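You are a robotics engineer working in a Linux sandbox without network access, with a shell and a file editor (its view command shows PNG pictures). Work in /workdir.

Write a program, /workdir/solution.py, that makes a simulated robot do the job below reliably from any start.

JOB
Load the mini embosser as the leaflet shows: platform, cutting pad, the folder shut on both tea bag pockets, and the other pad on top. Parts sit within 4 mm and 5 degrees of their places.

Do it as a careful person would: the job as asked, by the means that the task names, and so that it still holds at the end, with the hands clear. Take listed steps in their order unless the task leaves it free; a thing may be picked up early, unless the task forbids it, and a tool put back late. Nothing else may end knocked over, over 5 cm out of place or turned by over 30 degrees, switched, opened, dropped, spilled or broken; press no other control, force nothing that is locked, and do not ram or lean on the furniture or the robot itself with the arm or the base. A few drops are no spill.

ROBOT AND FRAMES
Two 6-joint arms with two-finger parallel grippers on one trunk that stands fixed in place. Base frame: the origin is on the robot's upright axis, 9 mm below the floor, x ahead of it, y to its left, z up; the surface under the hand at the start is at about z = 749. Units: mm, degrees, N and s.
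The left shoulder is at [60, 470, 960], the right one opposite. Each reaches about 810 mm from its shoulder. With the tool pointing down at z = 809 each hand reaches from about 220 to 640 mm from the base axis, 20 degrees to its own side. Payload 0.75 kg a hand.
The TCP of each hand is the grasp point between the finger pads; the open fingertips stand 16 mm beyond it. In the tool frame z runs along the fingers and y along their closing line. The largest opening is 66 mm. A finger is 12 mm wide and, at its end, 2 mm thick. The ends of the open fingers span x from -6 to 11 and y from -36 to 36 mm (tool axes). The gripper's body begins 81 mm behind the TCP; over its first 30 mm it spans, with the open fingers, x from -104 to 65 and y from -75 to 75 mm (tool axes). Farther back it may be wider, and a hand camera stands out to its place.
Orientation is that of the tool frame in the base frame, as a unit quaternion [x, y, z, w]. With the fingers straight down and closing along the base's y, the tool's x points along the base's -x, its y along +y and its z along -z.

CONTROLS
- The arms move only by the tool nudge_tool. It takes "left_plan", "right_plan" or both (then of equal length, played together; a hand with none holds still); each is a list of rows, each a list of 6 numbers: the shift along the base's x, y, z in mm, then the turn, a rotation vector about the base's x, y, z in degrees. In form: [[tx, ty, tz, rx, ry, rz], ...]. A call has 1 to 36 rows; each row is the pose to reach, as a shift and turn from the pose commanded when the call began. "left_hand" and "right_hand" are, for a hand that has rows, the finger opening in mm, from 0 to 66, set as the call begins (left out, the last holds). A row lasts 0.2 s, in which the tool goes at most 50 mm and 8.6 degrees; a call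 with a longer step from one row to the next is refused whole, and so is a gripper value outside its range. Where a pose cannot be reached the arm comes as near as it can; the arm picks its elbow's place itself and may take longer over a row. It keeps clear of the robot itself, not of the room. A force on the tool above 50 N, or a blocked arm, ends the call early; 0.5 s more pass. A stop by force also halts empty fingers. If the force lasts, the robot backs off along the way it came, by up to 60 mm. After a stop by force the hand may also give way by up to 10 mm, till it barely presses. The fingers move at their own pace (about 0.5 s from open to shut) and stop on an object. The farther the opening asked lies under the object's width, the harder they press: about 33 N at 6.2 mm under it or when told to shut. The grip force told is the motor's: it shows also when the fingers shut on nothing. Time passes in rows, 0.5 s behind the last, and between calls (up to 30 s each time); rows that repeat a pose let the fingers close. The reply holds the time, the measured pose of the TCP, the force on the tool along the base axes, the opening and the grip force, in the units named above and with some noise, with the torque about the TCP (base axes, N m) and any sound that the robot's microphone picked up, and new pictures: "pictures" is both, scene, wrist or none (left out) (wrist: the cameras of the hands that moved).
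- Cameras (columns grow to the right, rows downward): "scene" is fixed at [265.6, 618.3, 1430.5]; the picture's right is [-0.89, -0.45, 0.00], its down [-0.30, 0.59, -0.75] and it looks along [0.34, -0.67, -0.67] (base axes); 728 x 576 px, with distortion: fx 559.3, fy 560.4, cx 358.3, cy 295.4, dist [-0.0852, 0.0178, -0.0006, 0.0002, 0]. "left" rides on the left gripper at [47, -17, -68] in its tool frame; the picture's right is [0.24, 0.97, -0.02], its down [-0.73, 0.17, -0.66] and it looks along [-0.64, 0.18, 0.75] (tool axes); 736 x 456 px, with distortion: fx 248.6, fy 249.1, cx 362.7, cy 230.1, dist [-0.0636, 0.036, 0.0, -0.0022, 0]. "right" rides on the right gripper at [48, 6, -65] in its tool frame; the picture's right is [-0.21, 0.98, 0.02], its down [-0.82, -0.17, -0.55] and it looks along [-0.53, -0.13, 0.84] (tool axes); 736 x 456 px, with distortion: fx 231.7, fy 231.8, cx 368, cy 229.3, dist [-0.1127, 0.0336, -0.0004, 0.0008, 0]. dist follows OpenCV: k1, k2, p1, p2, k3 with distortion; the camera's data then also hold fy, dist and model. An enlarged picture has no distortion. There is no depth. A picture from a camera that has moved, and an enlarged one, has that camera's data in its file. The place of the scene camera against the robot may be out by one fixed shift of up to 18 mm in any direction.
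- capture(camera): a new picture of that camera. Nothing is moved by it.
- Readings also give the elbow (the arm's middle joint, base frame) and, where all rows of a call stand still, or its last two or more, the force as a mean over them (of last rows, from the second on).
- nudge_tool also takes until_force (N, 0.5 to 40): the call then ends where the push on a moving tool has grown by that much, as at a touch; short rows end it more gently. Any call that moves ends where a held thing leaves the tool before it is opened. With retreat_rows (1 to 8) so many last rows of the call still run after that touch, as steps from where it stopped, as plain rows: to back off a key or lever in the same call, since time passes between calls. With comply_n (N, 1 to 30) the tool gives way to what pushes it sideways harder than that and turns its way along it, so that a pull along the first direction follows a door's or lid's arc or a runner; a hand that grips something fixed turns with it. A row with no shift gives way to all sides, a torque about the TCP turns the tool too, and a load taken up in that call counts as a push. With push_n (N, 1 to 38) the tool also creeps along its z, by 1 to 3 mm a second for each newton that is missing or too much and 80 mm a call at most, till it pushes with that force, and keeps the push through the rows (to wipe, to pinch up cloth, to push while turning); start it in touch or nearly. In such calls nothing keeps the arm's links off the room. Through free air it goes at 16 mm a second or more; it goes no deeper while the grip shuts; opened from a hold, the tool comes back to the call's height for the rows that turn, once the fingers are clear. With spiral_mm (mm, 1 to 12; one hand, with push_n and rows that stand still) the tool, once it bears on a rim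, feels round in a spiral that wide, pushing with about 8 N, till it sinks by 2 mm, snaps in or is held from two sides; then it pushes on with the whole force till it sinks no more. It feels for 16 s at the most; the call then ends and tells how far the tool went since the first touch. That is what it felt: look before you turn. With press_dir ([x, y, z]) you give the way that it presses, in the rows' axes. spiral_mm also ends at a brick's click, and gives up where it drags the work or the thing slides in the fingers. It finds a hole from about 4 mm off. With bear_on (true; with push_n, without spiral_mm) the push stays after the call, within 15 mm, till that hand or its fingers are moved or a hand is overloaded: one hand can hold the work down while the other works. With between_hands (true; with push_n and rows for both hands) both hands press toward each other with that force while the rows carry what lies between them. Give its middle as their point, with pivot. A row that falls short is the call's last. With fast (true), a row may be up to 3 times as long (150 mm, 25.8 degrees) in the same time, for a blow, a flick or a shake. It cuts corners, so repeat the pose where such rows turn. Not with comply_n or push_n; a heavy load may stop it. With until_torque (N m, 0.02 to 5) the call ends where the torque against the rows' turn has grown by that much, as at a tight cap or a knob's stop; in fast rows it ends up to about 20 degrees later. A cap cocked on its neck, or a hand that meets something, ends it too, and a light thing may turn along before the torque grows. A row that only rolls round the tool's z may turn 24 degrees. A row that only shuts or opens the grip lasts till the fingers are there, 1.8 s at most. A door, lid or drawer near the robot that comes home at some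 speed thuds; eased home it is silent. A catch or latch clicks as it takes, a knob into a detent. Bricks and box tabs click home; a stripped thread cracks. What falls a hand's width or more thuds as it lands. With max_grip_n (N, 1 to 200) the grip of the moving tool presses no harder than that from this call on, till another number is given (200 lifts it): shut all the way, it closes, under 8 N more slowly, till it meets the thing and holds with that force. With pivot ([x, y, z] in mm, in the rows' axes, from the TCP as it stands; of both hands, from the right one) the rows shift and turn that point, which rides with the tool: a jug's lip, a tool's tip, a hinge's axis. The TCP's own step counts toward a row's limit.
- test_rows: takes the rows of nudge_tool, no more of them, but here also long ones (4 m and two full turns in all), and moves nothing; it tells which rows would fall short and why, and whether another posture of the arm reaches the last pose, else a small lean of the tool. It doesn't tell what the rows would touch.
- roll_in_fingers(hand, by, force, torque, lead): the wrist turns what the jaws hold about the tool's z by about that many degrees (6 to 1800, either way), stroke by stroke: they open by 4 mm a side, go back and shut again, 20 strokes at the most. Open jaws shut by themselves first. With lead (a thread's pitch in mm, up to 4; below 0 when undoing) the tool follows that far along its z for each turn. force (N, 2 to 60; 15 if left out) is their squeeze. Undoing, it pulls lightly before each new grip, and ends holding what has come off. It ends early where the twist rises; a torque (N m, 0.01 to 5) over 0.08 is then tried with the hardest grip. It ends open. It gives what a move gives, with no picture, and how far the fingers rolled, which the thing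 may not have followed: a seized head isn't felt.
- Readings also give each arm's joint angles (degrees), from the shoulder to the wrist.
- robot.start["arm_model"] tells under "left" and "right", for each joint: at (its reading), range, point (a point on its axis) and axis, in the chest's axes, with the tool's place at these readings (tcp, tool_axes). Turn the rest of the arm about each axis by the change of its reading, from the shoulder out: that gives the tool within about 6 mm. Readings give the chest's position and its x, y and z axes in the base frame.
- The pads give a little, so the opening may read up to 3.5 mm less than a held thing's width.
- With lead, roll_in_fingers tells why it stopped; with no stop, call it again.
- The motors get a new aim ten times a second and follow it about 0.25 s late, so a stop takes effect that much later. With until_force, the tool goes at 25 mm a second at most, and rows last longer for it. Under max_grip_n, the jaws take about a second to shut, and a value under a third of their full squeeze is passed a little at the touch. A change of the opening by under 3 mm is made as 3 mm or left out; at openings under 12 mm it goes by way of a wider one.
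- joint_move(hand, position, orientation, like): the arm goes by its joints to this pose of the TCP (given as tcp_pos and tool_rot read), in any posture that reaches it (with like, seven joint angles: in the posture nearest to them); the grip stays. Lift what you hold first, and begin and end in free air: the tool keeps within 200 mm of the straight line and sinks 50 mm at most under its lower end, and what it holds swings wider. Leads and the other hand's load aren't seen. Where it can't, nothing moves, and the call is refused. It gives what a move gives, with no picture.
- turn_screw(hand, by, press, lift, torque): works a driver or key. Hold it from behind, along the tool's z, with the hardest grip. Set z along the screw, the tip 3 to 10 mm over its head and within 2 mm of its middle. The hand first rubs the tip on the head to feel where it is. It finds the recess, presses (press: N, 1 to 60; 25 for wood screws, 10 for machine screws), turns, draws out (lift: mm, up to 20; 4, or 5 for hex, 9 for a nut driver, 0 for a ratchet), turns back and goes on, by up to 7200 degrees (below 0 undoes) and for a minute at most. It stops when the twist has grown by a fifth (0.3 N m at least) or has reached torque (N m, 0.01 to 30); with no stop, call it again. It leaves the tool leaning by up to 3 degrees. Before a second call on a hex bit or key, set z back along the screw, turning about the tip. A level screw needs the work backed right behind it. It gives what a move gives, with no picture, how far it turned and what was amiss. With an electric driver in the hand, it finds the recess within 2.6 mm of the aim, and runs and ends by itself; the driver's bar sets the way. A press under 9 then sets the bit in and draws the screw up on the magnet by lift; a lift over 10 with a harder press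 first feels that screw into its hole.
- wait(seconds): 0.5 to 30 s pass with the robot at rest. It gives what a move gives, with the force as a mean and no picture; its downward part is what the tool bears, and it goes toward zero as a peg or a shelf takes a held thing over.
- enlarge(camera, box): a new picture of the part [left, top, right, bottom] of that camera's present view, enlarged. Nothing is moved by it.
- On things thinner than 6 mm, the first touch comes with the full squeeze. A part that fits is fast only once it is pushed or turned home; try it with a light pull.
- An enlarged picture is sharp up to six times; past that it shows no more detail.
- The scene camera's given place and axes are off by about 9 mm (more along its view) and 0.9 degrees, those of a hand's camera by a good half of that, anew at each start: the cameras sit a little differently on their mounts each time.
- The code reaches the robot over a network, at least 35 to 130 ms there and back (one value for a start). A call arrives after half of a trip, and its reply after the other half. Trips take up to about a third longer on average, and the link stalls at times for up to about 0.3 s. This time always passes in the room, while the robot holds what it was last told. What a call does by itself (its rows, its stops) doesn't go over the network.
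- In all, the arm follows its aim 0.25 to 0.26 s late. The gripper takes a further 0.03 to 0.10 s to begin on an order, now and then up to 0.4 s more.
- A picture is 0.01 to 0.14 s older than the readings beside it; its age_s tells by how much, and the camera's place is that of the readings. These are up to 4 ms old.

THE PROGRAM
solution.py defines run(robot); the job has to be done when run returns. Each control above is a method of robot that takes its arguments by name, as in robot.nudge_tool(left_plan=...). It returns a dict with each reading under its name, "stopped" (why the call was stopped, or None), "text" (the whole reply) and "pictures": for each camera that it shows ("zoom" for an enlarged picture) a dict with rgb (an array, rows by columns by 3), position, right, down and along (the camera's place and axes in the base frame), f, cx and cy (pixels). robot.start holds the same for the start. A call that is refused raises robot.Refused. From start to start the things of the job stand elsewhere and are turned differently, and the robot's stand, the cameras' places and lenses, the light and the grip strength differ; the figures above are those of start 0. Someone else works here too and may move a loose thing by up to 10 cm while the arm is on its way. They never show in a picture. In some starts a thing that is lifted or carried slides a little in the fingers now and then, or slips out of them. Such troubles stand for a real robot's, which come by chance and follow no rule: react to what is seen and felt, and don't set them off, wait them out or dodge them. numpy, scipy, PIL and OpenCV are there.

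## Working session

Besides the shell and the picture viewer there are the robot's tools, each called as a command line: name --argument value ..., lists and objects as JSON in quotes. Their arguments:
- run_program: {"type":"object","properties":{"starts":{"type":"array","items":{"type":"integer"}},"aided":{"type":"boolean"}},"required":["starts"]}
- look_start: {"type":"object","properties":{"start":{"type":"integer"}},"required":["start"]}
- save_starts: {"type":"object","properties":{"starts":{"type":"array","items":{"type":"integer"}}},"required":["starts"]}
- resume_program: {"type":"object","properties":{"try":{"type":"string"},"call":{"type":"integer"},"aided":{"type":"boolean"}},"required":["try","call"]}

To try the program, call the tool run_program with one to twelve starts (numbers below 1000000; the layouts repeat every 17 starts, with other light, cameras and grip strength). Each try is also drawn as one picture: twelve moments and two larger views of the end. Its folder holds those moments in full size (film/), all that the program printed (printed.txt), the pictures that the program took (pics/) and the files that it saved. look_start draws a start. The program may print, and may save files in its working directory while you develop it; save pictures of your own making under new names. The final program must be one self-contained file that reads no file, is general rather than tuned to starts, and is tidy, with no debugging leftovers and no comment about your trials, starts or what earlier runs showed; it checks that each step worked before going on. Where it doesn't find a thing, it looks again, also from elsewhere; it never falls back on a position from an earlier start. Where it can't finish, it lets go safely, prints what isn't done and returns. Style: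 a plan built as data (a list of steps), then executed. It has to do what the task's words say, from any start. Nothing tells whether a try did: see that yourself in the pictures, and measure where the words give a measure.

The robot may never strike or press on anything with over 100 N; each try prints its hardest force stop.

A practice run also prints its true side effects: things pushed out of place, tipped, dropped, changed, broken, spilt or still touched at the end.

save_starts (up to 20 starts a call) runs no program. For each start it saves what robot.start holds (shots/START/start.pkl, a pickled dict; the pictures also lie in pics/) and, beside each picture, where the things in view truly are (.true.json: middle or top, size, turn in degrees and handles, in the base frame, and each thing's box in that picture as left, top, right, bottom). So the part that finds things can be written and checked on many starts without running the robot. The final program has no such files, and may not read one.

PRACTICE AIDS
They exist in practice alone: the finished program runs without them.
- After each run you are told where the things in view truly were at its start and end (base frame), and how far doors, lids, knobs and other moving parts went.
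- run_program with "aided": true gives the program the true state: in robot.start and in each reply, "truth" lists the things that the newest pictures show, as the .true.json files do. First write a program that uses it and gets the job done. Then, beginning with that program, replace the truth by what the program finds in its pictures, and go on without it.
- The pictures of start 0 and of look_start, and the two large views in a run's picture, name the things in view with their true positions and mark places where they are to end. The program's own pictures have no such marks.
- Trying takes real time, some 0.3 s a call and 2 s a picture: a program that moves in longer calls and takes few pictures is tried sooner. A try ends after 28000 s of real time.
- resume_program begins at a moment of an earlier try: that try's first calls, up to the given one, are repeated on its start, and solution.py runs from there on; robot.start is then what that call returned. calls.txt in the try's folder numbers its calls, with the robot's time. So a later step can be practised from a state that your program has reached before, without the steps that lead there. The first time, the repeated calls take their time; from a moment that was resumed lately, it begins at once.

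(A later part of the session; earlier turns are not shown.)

View /workdir/my/a.png

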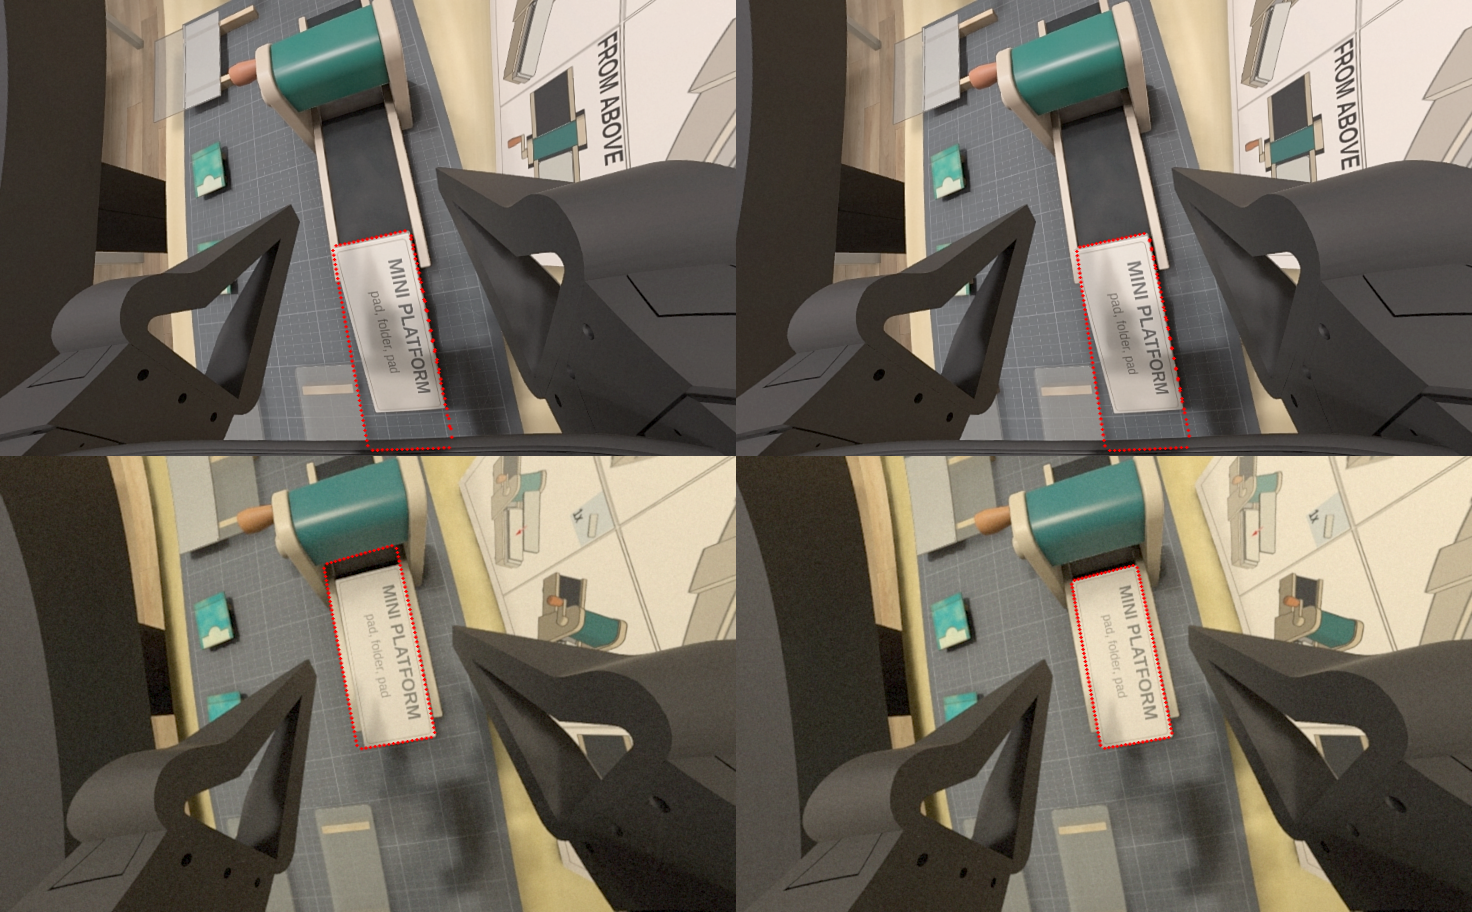

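```bash
cd /workdir && wc -l src/*.py && cat src/a_head.py src/a2_const.py src/b_geom.py src/c_view.py
```

```text
   30 src/a2_const.py
   14 src/a_head.py
  100 src/b_geom.py
   73 src/c_view.py
   67 src/d2_edges.py
  196 src/d_grid.py
   54 src/e_kin.py
  106 src/f_calib.py
  215 src/g_arm.py
  201 src/h_parts.py
  141 src/i_bench.py
  145 src/j_carry.py
  121 src/k_folder.py
   62 src/l_plan.py
 1525 total
"""Loads the mini embosser: platform, pad, open folder, two pockets, flap shut, top pad.

Lengths are in mm and angles in degrees. Poses are 4 x 4 matrices. The board frame has its
origin in the middle of the project board's top, u (x) along the embosser toward its infeed
end, v (y) away from the robot and z up. The hand cameras find their own pose in that frame
from the board's printed grid, which makes up for the arms' loose readings.
"""
from itertools import product
from typing import Callable, NamedTuple

import cv2
import numpy as np
from scipy.spatial.transform import Rotation

# The board and the embosser that is fixed on it, in the board frame.
BOARD_HALF = (330.0, 160.0)
GRID_HALF = (320.0, 150.0)
GRID_CELL = 10.0
BED_ENDS = (-200.0, 75.0)
BED_V = 75.0
STACK_U = 15.0
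RAIL_INNER, RAIL_OUTER, RAIL_TOP = 30.4, 38.0, 33.5
# The embosser's bed, housing and crank as boxes, each by its lowest and its highest corner.
EMBOSSER = (((-200, 37, 0), (75, 113, 33.5)), ((-115, 25, 0), (-55, 125, 98)), ((-130, -25, 50), (-72, 25, 80)))
LEAFLET = ((-400, 190, 0), (400, 400, 260))
STAND = ((-300, -600, 0), (205, 600, 790))      # the robot's own, in the base frame

# The hands: the middle of the fingertips' ends in the tool frame, and the joints' dead bands.
TIP = (2.5, 0.0, 16.0)
HEEL = (-5.6, 0.0, .15)     # in the tip frame: the fingers' lowest corner while the hand leans
WIDE_OPEN = 66.0
DEAD_BAND = (.16, 1.05, .36, .15, .16, .05)
JOINT_JITTER = (.1, .1, .16, .18, .15, .18)
# What stands out farthest from the hand, in the tip frame: a bracket, the camera, the jaws' rail.
HAND = [(x, side * y, z) for x, y, z in ((-104, 25, -116), (-60, 25, -97), (65, 35, -70), (0, 75, -97), (0, 55, -40))
        for side in (-1, 1)]
# A finger's outline as its camera sees it, in the tip frame with y counted from the jaw's face:
# start, end and the way out, for its end, its inner edge and two stretches of its outer edge.
FINGER_OUTLINE = (((4.2, 1.2, 2.7), (-3.9, -.3, -2.2), (0, -1, 1)),
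                  ((-3.4, -.2, .3), (-17.6, 4.0, -36.7), (0, -1, 0)),
                  ((4.1, 3.8, .3), (7.3, 16.0, -21.3), (1, 0, 0)),
                  ((8.1, 19.1, -26.7), (20.0, 30.0, -46.0), (1, 0, 0)))
# The middle of the space that the hands work in, in the base frame; the search for the board starts there.
WORKSPACE = (440.0, -60.0, 755.0)

# ---------------------------------------------------------------- geometry

def rot(vector):
    """Rotation matrix of a rotation vector in degrees."""
    return cv2.Rodrigues(np.radians(np.asarray(vector, float)))[0]


def rotvec(matrix):
    return np.degrees(Rotation.from_matrix(matrix[:3, :3]).as_rotvec())


def pose(place=(0, 0, 0), axes=None):
    out = np.eye(4)
    out[:3, 3] = place
    if axes is not None:
        out[:3, :3] = axes
    return out


def flat(u, v, z, yaw=0.0):
    return pose((u, v, z), rot((0, 0, yaw)))


def turned(*vectors):
    """A pose that is turned by one rotation vector after the other, each in the axes left by the last."""
    axes = np.eye(3)
    for vector in vectors:
        axes = axes @ rot(vector)
    return pose(axes=axes)


def inv(frame):
    return pose(-frame[:3, :3].T @ frame[:3, 3], frame[:3, :3].T)


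def carry(frame, points):
    return np.asarray(points, float) @ frame[:3, :3].T + frame[:3, 3]


def moved(frame, step):
    """The frame shifted by step[:3] and turned about its own origin by step[3:]."""
    return pose(frame[:3, 3] + step[:3], rot(step[3:]) @ frame[:3, :3])


def between(start, end):
    """The step that takes one frame to another."""
    return np.r_[end[:3, 3] - start[:3, 3], rotvec(end[:3, :3] @ start[:3, :3].T)]


def shifted(frame, u=0.0, v=0.0, z=0.0):
    return pose((u, v, z)) @ frame


def yaw_of(frame):
    return float(np.degrees(np.arctan2(frame[1, 0], frame[0, 0])))


def tilt_of(frame):
    return float(np.degrees(np.arccos(np.clip(frame[2, 2], -1, 1))))


def levelled(frame, z=None):
    return flat(*frame[:2, 3], frame[2, 3] if z is None else z, yaw_of(frame))


def lattice(half_x, half_y, cell):
    """Points round the origin of a plane, in rows along y."""
    x, y = np.meshgrid(np.arange(-half_x, half_x + .01, cell), np.arange(-half_y, half_y + .01, cell))
    return np.dstack([x, y, np.zeros_like(x)])


def inside(points, box, margin=0.0):
    return ((points > np.array(box[0]) - margin) & (points < np.array(box[1]) + margin)).all(-1)


def hidden(eye, points, boxes):
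    """Which points lie behind one of the boxes, seen from the eye."""
    way = points - eye
    way = np.where(np.abs(way) < 1e-6, 1e-6, way)
    out = np.zeros(points.shape[:-1], bool)
    for low, high in boxes:
        first, second = (low - eye) / way, (high - eye) / way
        enters, leaves = np.minimum(first, second).max(-1), np.maximum(first, second).min(-1)
        out |= (enters < np.minimum(leaves, 1)) & (leaves > 0)
    return out


def wrap(value, period=360.0):
    return (value + period / 2) % period - period / 2


def norm(vector):
    return np.linalg.norm(vector, axis=-1)


def unit(vector):
    vector = np.asarray(vector, float)
    return vector / np.maximum(norm(vector), 1e-9)[..., None]


# ---------------------------------------------------------------- pictures

class View:
    """One picture with its lens; `frame` is the camera's pose in the frame of the work."""

    def __init__(self, picture):
        self.rgb = np.asarray(picture["rgb"])[..., :3].astype(np.float32)
        self.rows, self.cols = self.rgb.shape[:2]
        self.focal = np.array([picture["f"], picture.get("fy") or picture["f"]], float)
        self.centre = np.array([picture["cx"], picture["cy"]], float)
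        dist = picture.get("dist")
        self.dist = np.zeros(5) if dist is None else np.array(dist, float)
        axes = np.array([picture["right"], picture["down"], picture["along"]], float).T
        self.told = pose(picture["position"], Rotation.from_matrix(axes).as_matrix())
        self.frame = self.told
        self.clear = np.ones((self.rows, self.cols), bool)
        self.log = np.log(self.rgb + 12)
        corners = np.array([[0, 0], [self.cols, 0], [0, self.rows], [self.cols, self.rows]])
        self.widest = (self.rays(corners)[:, :2] ** 2).sum(1).max() * 1.2

    def distort(self, x, y):
        k1, k2, p1, p2, k3 = self.dist
        r2 = x * x + y * y
        gain = 1 + r2 * (k1 + r2 * (k2 + r2 * k3))
        return (x * gain + 2 * p1 * x * y + p2 * (r2 + 2 * x * x),
                y * gain + p1 * (r2 + 2 * y * y) + 2 * p2 * x * y)

    def rays(self, pixels):
        """Directions of pixels in the camera's frame, with z = 1."""
        k1, k2, _, _, k3 = self.dist
        goal = (np.asarray(pixels, float) - self.centre) / self.focal
        radii = np.linspace(0, 3, 600)
        seen = np.maximum.accumulate(radii * (1 + k1 * radii ** 2 + k2 * radii ** 4 + k3 * radii ** 6))
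        aim = goal
        for _ in range(3):
            plain = unit(aim) * np.interp(norm(aim), seen, radii)[:, None]
            aim = aim + goal - np.stack(self.distort(*plain.T), 1)
        return np.c_[plain, np.ones(len(plain))]

    def pixels(self, points, frame=None):
        """Where points of the work's frame show; far outside the picture if they do not."""
        local = carry(inv(self.frame if frame is None else frame), points)
        depth = np.maximum(local[..., 2], 1e-3)
        x, y = local[..., 0] / depth, local[..., 1] / depth
        out = np.stack(self.distort(x, y), -1) * self.focal + self.centre
        out[x * x + y * y > self.widest] = -1e4
        return out

    def shows(self, pixels, margin=2):
        col, row = pixels[..., 0], pixels[..., 1]
        inside = (col > margin) & (col < self.cols - 1 - margin) & (row > margin) & (row < self.rows - 1 - margin)
        return inside & self.clear[np.where(inside, row + .5, 0).astype(int), np.where(inside, col + .5, 0).astype(int)]

    def sample(self, image, pixels):
        return cv2.remap(image, pixels.astype(np.float32), None, cv2.INTER_LINEAR, borderMode=cv2.BORDER_REPLICATE)

    def on_plane(self, pixels, z=0.0):
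        rays = self.rays(pixels) @ self.frame[:3, :3].T
        return self.frame[:3, 3] + rays * ((z - self.frame[2, 3]) / np.minimum(rays[:, 2], -1e-3))[:, None]

    def from_above(self, plane, half_u, half_v, cell):
        """The picture laid out on a plane round its origin (rows along y), and where it is valid."""
        points = carry(plane, lattice(half_u, half_v, cell))
        pixels = self.pixels(points)
        return self.sample(self.rgb, pixels), self.shows(pixels) & ~hidden(self.frame[:3, 3], points, EMBOSSER)

    def ground(self):
        """The log colour of the bare board."""
        colours, valid = self.from_above(np.eye(4), *GRID_HALF, 3.7)
        colours = np.log(colours[valid] + 12) if valid.any() else self.log[self.clear]
        order = np.argsort(colours.mean(1))
        return np.median(colours[order[len(order) // 4:len(order) // 2 + 1]], 0)
```

```bash
cd /workdir && cat src/d2_edges.py src/d_grid.py src/e_kin.py src/f_calib.py
```

```text
# ---------------------------------------------------------------- edges of known shapes

def stroke(start, end, outward, spacing=4.0, trim=2.0):
    """Probes along a straight edge: each is a point, a point 1 mm on, and a point 1 mm outside."""
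    start, end = np.asarray(start, float), np.asarray(end, float)
    length, way = norm(end - start), unit(end - start)
    points = start + np.linspace(trim, length - trim, max(2, int(length / spacing)))[:, None] * way
    return np.stack([points, points + way, points + np.asarray(outward, float)], 1)


def edge_profiles(view, probes, reach):
    """Colour slopes across the probes, outward; also their pixels, normals and which are in sight."""
    at, on, out = np.moveaxis(view.pixels(probes), 1, 0)
    way = unit(on - at)
    normal = way[:, ::-1] * (-1, 1)
    normal *= np.where(((out - at) * normal).sum(1) < 0, -1, 1)[:, None]
    line = at[:, None] + np.arange(-reach - 1, reach + 1.01, .5)[:, None] * normal[:, None]
    seen = view.shows(line).all(1)
    colour = np.mean([view.sample(view.log, line + slide * way[:, None]) for slide in (-3, -1.5, 0, 1.5, 3)], 0)
    return colour[:, 4:] - colour[:, :-4], at, normal, seen


def find_edges(view, probes, reach, sense=0, floor=.03):
    """The edge within `reach` pixels of each probe: its pixel, its normal, whether found, whether in sight.

    A sense of 1 asks for a brighter inside, -1 for a darker one, 0 for any change of colour.
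    """
    slopes, at, normal, seen = edge_profiles(view, probes, reach)
    power = -sense * slopes.mean(2) if sense else norm(slopes) / np.sqrt(3)
    steps = np.linspace(-reach, reach, power.shape[1])
    crest = np.zeros_like(power, bool)
    crest[:, 1:-1] = (power[:, 1:-1] >= power[:, 2:]) & (power[:, 1:-1] > power[:, :-2]) & (power[:, 1:-1] > floor)
    best = (crest * np.sqrt(np.abs(power)) * np.exp(-(steps / reach) ** 2)).argmax(1).clip(1, len(steps) - 2)
    before, peak, after = (power[np.arange(len(best)), best + i] for i in (-1, 0, 1))
    offset = steps[best] + .25 * np.clip((after - before) / np.maximum(2 * peak - before - after, 1e-6), -1, 1)
    return at + offset[:, None] * normal, normal, seen & crest.any(1), seen


def fit_edges(views, shape, start, doubt, reaches=(6, 4, 3), sense=0, floor=.03):
    """Fits the numbers of shape(numbers, view) -> probes to the edges in the views.

    Gives the numbers, their standard errors and, for each probe, how often it was met and was in sight.
    """
    start, doubt = np.asarray(start, float), np.asarray(doubt, float)
    numbers, nudges = start.copy(), np.eye(len(start)) * .01
    for reach in reaches:
        slopes, misses, found, seen = [], [], [], []
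        for view in views:
            probes = shape(numbers, view)
            pixels, normal, hit, visible = find_edges(view, probes, reach, sense, floor)
            here = view.pixels(probes[:, 0])
            slopes.append(np.array([((view.pixels(shape(numbers + nudge, view)[:, 0]) - here) * normal).sum(1) / .01
                                    for nudge in nudges]).T * hit[:, None])
            misses.append(((pixels - here) * normal).sum(1))
            found.append(hit)
            seen.append(visible)
        slope, miss, hit = np.vstack(slopes), np.concatenate(misses), np.concatenate(found)
        step = np.zeros(len(start))
        for width in np.geomspace(reach, .8, 8):
            weight = hit / (1 + ((miss - slope @ step) / width) ** 2) ** 2
            information = slope.T @ (slope * weight[:, None]) + np.diag(doubt ** -2.0)
            step = np.linalg.solve(information, slope.T @ (weight * miss) - (numbers - start) / doubt ** 2)
        numbers = numbers + step
    met = (hit & (np.abs(miss - slope @ step) < 1.3)).reshape(len(views), -1)
    return numbers, np.sqrt(np.diag(np.linalg.inv(information))), met.sum(0), np.sum(seen, 0)


# ---------------------------------------------------------------- the board's grid

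def thin_lines(view):
    """Points on thin bright lines over a dull ground: rays, normals of their planes of sight, strength."""
    smooth = cv2.GaussianBlur(np.log(view.rgb.mean(2) + 12), (0, 0), 1.1)
    gy, gx = np.gradient(smooth)
    xx = cv2.Sobel(smooth, cv2.CV_32F, 2, 0, ksize=3, scale=.25)
    yy = cv2.Sobel(smooth, cv2.CV_32F, 0, 2, ksize=3, scale=.25)
    xy = np.gradient(gx, axis=0)
    spread = np.hypot((xx - yy) / 2, xy)
    bend = spread - (xx + yy) / 2
    weight = np.clip(bend, 0, .05)
    a, b, total = (cv2.GaussianBlur(part * weight, (0, 0), 1.8) for part in ((yy - xx) / 2, -xy, spread))
    angle = np.arctan2(b, a) / 2
    nx, ny = np.cos(angle), np.sin(angle)
    offset = (gx * nx + gy * ny) / np.maximum(bend, 1e-6)
    colour = cv2.blur(view.log, (7, 7))
    box = np.ones((7, 7), np.uint8)
    ground = cv2.morphologyEx(smooth, cv2.MORPH_OPEN, np.ones((9, 9), np.uint8))
    even = cv2.morphologyEx(ground, cv2.MORPH_GRADIENT, box) < .25
    keep = ((np.abs(offset) < .55) & (bend > .004) & (np.hypot(a, b) > .7 * total) & even & view.clear
            & (colour.max(2) - colour.min(2) < .5))
    keep[:3] = keep[-3:] = keep[:, :3] = keep[:, -3:] = False
    _, labels, stats, _ = cv2.connectedComponentsWithStats(keep.astype(np.uint8))
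    keep &= stats[labels, cv2.CC_STAT_AREA] >= 4
    row, col = np.nonzero(keep)
    stride = len(row) // 9000 + 1
    row, col = row[::stride], col[::stride]
    across = np.c_[nx[row, col], ny[row, col]]
    pixels = np.c_[col, row] + across * offset[row, col, None]
    rays = unit(view.rays(pixels))
    along = unit(unit(view.rays(pixels + across[:, ::-1] * (-1, 1))) - rays)
    return rays, unit(np.cross(rays, along)), (smooth - ground)[row, col]


def line_skew(rays, normals):
    """For lines given in board axes: which coordinate each keeps, and its angle to that family."""
    skew = normals[:, :2] / np.sqrt(np.maximum(1 - rays[:, :2] ** 2, 1e-3))
    runs = np.abs(skew).argmin(1)
    return 1 - runs, skew[np.arange(len(runs)), runs]


def grid_rotation(rays, normals, axes, doubt):
    """Turns the camera till the lines run along the board's axes."""
    first = axes
    for width in np.radians(np.geomspace(max(2 * doubt, 4), 3, 12)):
        seen, planes = rays @ axes.T, normals @ axes.T
        keeps, skew = line_skew(seen, planes)
        runs = np.eye(3)[1 - keeps]
        slope = np.cross(planes, runs) / np.sqrt(np.maximum(1 - (seen * runs).sum(1) ** 2, 1e-3))[:, None]
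        weight = np.exp(-.5 * (skew / width) ** 2) * (seen[:, 2] < -.2)
        hold = 100 / doubt ** 2
        step = np.linalg.solve(slope.T @ (slope * weight[:, None]) + hold * np.eye(3),
                               -slope.T @ (weight * np.degrees(skew)) - hold * rotvec(axes @ first.T))
        axes = rot(step) @ axes
    return axes


def grid_hits(lines, frame, focal, slack):
    """The line points that may be the grid's: places, the coordinate each keeps, mm a pixel, strength."""
    rays, normals, strength = lines
    seen = rays @ frame[:3, :3].T
    keeps, skew = line_skew(seen, normals @ frame[:3, :3].T)
    reach = -frame[2, 3] / np.minimum(seen[:, 2], -1e-3)
    places = frame[:3, 3] + seen * reach[:, None]
    sideways = seen[np.arange(len(keeps)), keeps]
    blur = reach / focal * np.hypot(sideways, seen[:, 2]) / np.maximum(-seen[:, 2], 1e-3) * rays[:, 2]
    use = ((seen[:, 2] < -.2) & (np.abs(skew) < .17) & (blur < 2.2)
           & (np.abs(places[:, :2]) < np.array(GRID_HALF) + slack).all(1))
    return places[use], keeps[use], blur[use], strength[use]


def grid_polish(lines, frame, focal, slack, doubt, seed=None):
    """Pulls the camera onto the nearest grid lines, working outward from a seed if there is one.

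    Gives its pose, the information matrix, and how many points of each family bear it out.
    """
    first, hold = frame, np.diag(1 / np.repeat(doubt, 3) ** 2)
    information, support = np.zeros((6, 6)), np.zeros(2)
    rounds = [] if seed is None else [(radius, 1.3) for radius in (35, 45, 55, 70, 85, 105, 130, 170, 220)]
    for radius, width in rounds + [(None, width) for width in (1.5, 1.0, .7, .4, .2, .2)]:
        places, keeps, blur, _ = grid_hits(lines, frame, focal, slack)
        if len(places) < 20:
            break
        index = np.arange(len(keeps))
        miss = wrap(places[index, keeps], GRID_CELL)
        arm = places - frame[:3, 3]
        pull = np.eye(3)[keeps]
        pull[:, 2] = -arm[index, keeps] / arm[:, 2]
        slope = np.c_[pull, np.radians(np.cross(arm, pull))]
        weight = np.exp(-.5 * miss ** 2 / (width ** 2 + (.5 * blur) ** 2)) / (.1 + blur) ** 2 / 8
        if radius:
            weight *= norm(places - seed) < radius
        information = slope.T @ (slope * weight[:, None])
        frame = moved(frame, np.linalg.solve(information + hold,
                                             -slope.T @ (weight * miss) - hold @ between(first, frame)))
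        band = .25 + .5 * blur
        support = np.bincount(keeps, (np.abs(miss) < band) - 2 * band / GRID_CELL, 2)
    return frame, information, support


def lock_on_grid(lines, prior, focal, doubt):
    """The camera's pose over the grid, right but for a whole number of cells."""
    slack = 2 * doubt[0] + 6 * doubt[1]
    rays = lines[0] @ prior[:3, :3].T
    places = prior[:2, 3] - rays[:, :2] * prior[2, 3] / np.minimum(rays[:, 2:], -1e-3)
    near = (np.abs(places) < np.array(GRID_HALF) + slack).all(1)
    lines = [part[near] for part in lines]
    guesses = [prior[:3, :3]] if doubt[1] < 2 else []
    for yaw in (0, -20, 20) if doubt[1] > 5 else (0,):
        axes = grid_rotation(lines[0], lines[1], rot((0, 0, yaw)) @ prior[:3, :3], doubt[1])
        if all(norm(rotvec(axes @ other.T)) > .5 for other in guesses):
            guesses.append(axes)
    best = (None, None, np.zeros(2))
    for axes in guesses:
        places, keeps, _, _ = grid_hits(lines, pose(prior[:3, 3], axes), focal, slack)
        if len(places) < 60:
            continue
        spots = places[::len(places) // 60]
        around = np.exp(-.5 * (norm(spots[:, None] - places) / 35) ** 2)
        density = np.minimum(around @ keeps, around @ (1 - keeps))
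        scales = 1 + np.linspace(-1, 1, 41) * min(3 * min(doubt[0], 14) / prior[2, 3], .25)
        for _ in range(2):
            spot = density.argmax()
            density = density * (1 - around[spot, ::len(places) // 60] ** .3)
            waves = np.array([np.exp(2j * np.pi / GRID_CELL * np.outer(scales, places[keeps == axis, axis] - prior[axis, 3]))
                              @ around[spot, keeps == axis] for axis in range(2)])
            peak = np.abs(waves).sum(0).argmax()
            foot = prior[:2, 3] + wrap(-np.angle(waves[:, peak]) / (2 * np.pi) * GRID_CELL - prior[:2, 3], GRID_CELL)
            eye = np.r_[foot, prior[2, 3] * scales[peak]]
            found = grid_polish(lines, pose(eye, axes), focal, slack, (15, 1.5),
                                eye + (spots[spot] - prior[:3, 3]) * scales[peak])
            if found[2].sum() > best[2].sum():
                best = found
    return best[0] if best[2].min() > 60 else None


def bold_votes(lines, frame, focal):
    """For each axis, how bold the lines of each of the five phases are."""
    places, keeps, blur, strength = grid_hits(lines, frame, focal, np.inf)
    votes = np.zeros((2, 5))
    for axis in range(2):
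        count = places[:, axis] / GRID_CELL
        use = (keeps == axis) & (np.abs(wrap(count, 1)) < .07)
        if use.sum() > 10:
            phase = np.round(count[use]).astype(int) % 5
            bold = strength[use] * np.maximum(blur[use], .3)
            votes[axis] = np.bincount(phase, np.sign(bold - np.median(bold)), 5) / (np.bincount(phase, minlength=5) + 30)
    return votes


def landmark_votes(view, frame, shifts):
    """For each shift of the board, how well its outline and the embosser's rails match the picture."""
    (u, v), (first, last) = BOARD_HALF, BED_ENDS
    rim = np.vstack([stroke((-u, side * v, 0), (u, side * v, 0), (0, side, 0), 25) for side in (-1, 1)]
                    + [stroke((side * u, -v, 0), (side * u, v, 0), (side, 0, 0), 15) for side in (-1, 1)])
    rails = np.vstack([stroke((first, BED_V + side * RAIL_INNER, RAIL_TOP), (last, BED_V + side * RAIL_INNER, RAIL_TOP),
                              (0, -side, 0), 12, 4) for side in (-1, 1)]
                      + [stroke((end, BED_V + side * RAIL_INNER, RAIL_TOP), (end, BED_V + side * RAIL_OUTER, RAIL_TOP),
                                (way, 0, 0), 1.2, 3) for side in (-1, 1) for end, way in ((first, -1), (last, 1))])
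    votes = 0
    for probes, bright in ((rim, False), (rails, True)):
        inner, outer = (view.pixels(probes[:, 0] + side * (probes[:, 2] - probes[:, 0]) + shifts[:, None], frame)
                        for side in (-3.5, 3.5))
        change = view.sample(view.log, inner) - view.sample(view.log, outer)
        met = change.mean(2) > .5 if bright else norm(change) > .6
        votes = votes + ((2 * met - 1) * (view.shows(inner) & view.shows(outer))).sum(1)
    return votes


def find_camera(view, prior, doubt):
    """The camera's pose over the board, from a prior that is off by about doubt = (mm, degrees).

    Gives the pose and its information matrix, or None where the picture leaves it open.
    """
    lines, focal, frame = thin_lines(view), view.focal[0], prior
    if len(lines[0]) < 60:
        return None
    if doubt[0] + 3 * doubt[1] > 2.5:
        frame = lock_on_grid(lines, prior, focal, doubt)
        if frame is None:
            return None
        span = int(min(3 * doubt[0] / GRID_CELL + 2, 22))
        steps = np.mgrid[-span:span + 1, -span:span + 1, 0:1].reshape(3, -1).T
        bold = bold_votes(lines, frame, focal)
        off = norm(frame[:2, 3] - steps[:, :2] * GRID_CELL - prior[:2, 3]) / (doubt[0] + 1)
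        score = (landmark_votes(view, frame, steps * GRID_CELL) - off ** 2
                 + 12 * (bold[0, steps[:, 0] % 5] + bold[1, steps[:, 1] % 5]))
        second, best = np.argsort(score)[-2:]
        if score[best] < max(score[second] + 6, 10):
            return None
        frame = shifted(frame, *(-steps[best] * GRID_CELL))
    frame, information, support = grid_polish(lines, frame, focal, 1, (3, 1))
    return (frame, information) if support.min() > 40 else None


# ---------------------------------------------------------------- the arms' geometry

class Chain:
    """Kinematics of one arm's six real joints, in the base frame."""

    def __init__(self, start, side):
        model = start["arm_model"][side]
        self.real = [i for i, (low, high) in enumerate(model["range"]) if high > low]
        chest = np.array(start["chest position"], float)
        self.at = np.array(model["at"], float)[self.real]
        self.limits = np.array(model["range"], float)[self.real]
        self.points = np.array(model["point"], float)[self.real] + chest
        self.axes = unit(np.array(model["axis"], float)[self.real])
        self.tool = pose(model["tcp"] + chest, Rotation.from_matrix(np.array(model["tool_axes"]).T).as_matrix())

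    def links(self, joints):
        """The tool's pose, with a point on each joint's axis and the axes."""
        frame, points, axes = np.eye(4), [], []
        for point, axis, angle in zip(self.points, self.axes, joints - self.at):
            points.append(carry(frame, point))
            axes.append(frame[:3, :3] @ axis)
            turn = rot(axis * angle)
            frame = frame @ pose(point - turn @ point, turn)
        return frame @ self.tool, np.array(points), np.array(axes)

    def forward(self, joints):
        return self.links(joints)[0]

    def jacobian(self, joints):
        """The tool's pose, and its step for one degree of each joint."""
        tool, points, axes = self.links(joints)
        return tool, np.c_[np.radians(np.cross(axes, tool[:3, 3] - points)), axes].T

    def sag(self, joints):
        """By how much the joints' commands have to lead to bear the arm's weight."""
        tool, points, axes = self.links(joints)
        weights = np.array([points[1] + points[2], points[2] + points[4], points[4] + tool[:3, 3]]) / 2
        moment = [np.cross(weights[first:] - points[joint], (0, 0, -1)).sum(0) @ axes[joint]
                  for joint, first in ((1, 0), (2, 1))]
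        return np.array([0, -.0011 * moment[0] - .55, -.0021 * moment[1] + .4, 0, .5, 0])

    def solve(self, goal, joints):
        """Joint angles for a pose, starting from the given ones, and by how much they miss it."""
        scale = np.array([1, 1, 1, 3, 3, 3.0])
        for _ in range(40):
            tool, slope = self.jacobian(joints)
            miss, slope = between(tool, goal) * scale, slope * scale[:, None]
            if norm(miss) < .01:
                break
            step = np.linalg.solve(slope.T @ slope + .002 * np.eye(6), slope.T @ miss)
            joints = joints + step * min(1, 15 / np.abs(step).max())
        return joints, float(norm(miss))


class Calibration:
    """Learns where the fingertips truly are over the board for given joint readings.

    Its numbers: a correction of the board's pose (6), the joints' zero errors (6), a correction
    of the camera's mount (6).
    """

    SPREAD = np.array([100, 100, 15, .4, .4, 10] + [2, .5, .5, 4.5, 2, 2.5] + [5, 4, 6, .4, .4, .4], float)

    def __init__(self, chain, board, mount):
        self.chain, self.board, self.told_mount = chain, board, mount
        self.numbers = np.zeros(18)
        self.covariance = np.diag(self.SPREAD ** 2)
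        self.sightings = []
        self.finger_sightings = []

    @property
    def mount(self):
        """The camera in the tip frame."""
        return moved(self.told_mount, self.numbers[12:])

    @property
    def base(self):
        """The robot's base in the board frame."""
        return inv(moved(self.board, self.numbers[:6]))

    def tip(self, joints):
        return self.base @ self.chain.forward(joints + self.numbers[6:12]) @ pose(TIP)

    def joints_for(self, tip, near):
        zero = self.numbers[6:12]
        joints, miss = self.chain.solve(inv(self.base) @ tip @ inv(pose(TIP)), near + zero)
        return joints - zero, miss

    def joints_to(self, place, near):
        """The joints that bring the tips to a place with the least change; the hand may turn a little."""
        joints, scale = near, np.array([1, 1, 1, .5, .5, .5])
        goal = inv(self.base) @ pose(place, self.tip(near)[:3, :3]) @ inv(pose(TIP))
        for _ in range(4):
            tool, slope = self.chain.jacobian(joints + self.numbers[6:12])
            miss, slope = between(tool, goal) * scale, slope * scale[:, None]
            joints = joints + np.linalg.solve(slope.T @ slope + .02 * np.eye(6), slope.T @ miss - .02 * (joints - near))
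        return joints

    def camera(self, joints):
        """The camera's pose in the board frame, and its step for each of the numbers."""
        tool, points, axes = self.chain.links(joints + self.numbers[6:12])
        camera = tool @ pose(TIP) @ self.mount
        eye, turn = camera[:3, 3], self.base[:3, :3]
        slope = np.zeros((6, 18))
        slope[:3, :3] = slope[3:, 3:6] = -np.eye(3)
        slope[:3, 3:6] = -np.radians(np.cross(np.eye(3), eye - self.board[:3, 3] - self.numbers[:3])).T
        slope[:, 6:12] = np.c_[np.radians(np.cross(axes, eye - points)), axes].T
        slope[:3, 12:15] = slope[3:, 15:] = tool[:3, :3]
        return self.base @ camera, np.vstack([turn @ slope[:3], turn @ slope[3:]])

    def doubt(self, joints):
        """How far the camera's predicted pose may be off, as (mm, degrees)."""
        slope = self.camera(joints)[1]
        spread = np.sqrt(np.diag(slope @ self.covariance @ slope.T))
        return spread[:3].max() + .3, spread[3:].max() + .1

    def add(self, joints, camera, information):
        floor = np.diag(np.repeat([.2, .07], 3) ** 2)
        weight = np.linalg.inv(np.linalg.inv(information + 1e-4 * np.eye(6)) + floor)
        self.sightings.append((joints, camera, weight))
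        self.refit()

    def refit(self):
        for limit in (1e4, 300, 30, 12) if len(self.sightings) < 12 else (30, 12):
            information = np.diag(self.SPREAD ** -2)
            pull = -self.numbers / self.SPREAD ** 2
            terms = [(np.eye(18)[12:], between(self.mount, mount), weight) for mount, weight in self.finger_sightings]
            for joints, camera, weight in self.sightings:
                predicted, slope = self.camera(joints)
                terms.append((slope, between(predicted, camera), weight))
            for slope, miss, weight in terms:
                weight = weight / (1 + miss @ weight @ miss / limit)
                information += slope.T @ weight @ slope
                pull += slope.T @ weight @ miss
            self.covariance = np.linalg.inv(information)
            self.numbers = self.numbers + self.covariance @ pull

    def add_fingers(self, views):
        """Pins the camera's mount down by the fingers' outlines in these views."""
        mount = self.mount

        def outline(step, view):
            probes = np.vstack([stroke(*edge, spacing=2.5, trim=1.5) for edge in FINGER_OUTLINE[:3]])
            probes = np.vstack([(probes + (0, view.opening / 2, 0)) * (1, side, 1) for side in (-1, 1)])
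            return carry(view.frame @ inv(moved(mount, step)), probes)

        masks = [view.clear for view in views]
        for view in views:
            view.clear = np.ones_like(view.clear)
        step, _, met, seen = fit_edges(views, outline, np.zeros(6), (1.5, 1.5, 1.5, .1, .1, .3), (10, 6, 3), -1, .08)
        for view, mask in zip(views, masks):
            view.clear = mask
        if met.sum() > .35 * seen.sum():
            to_tip = np.eye(6)
            to_tip[:3, 3:] = np.radians(np.cross(np.eye(3), -mount[:3, 3])).T
            weight = to_tip.T @ np.diag(np.array([.4, .2, .5, 3, 3, .4]) ** -2.0) @ to_tip
            self.finger_sightings = [(moved(mount, step), weight)]
            self.refit()
```

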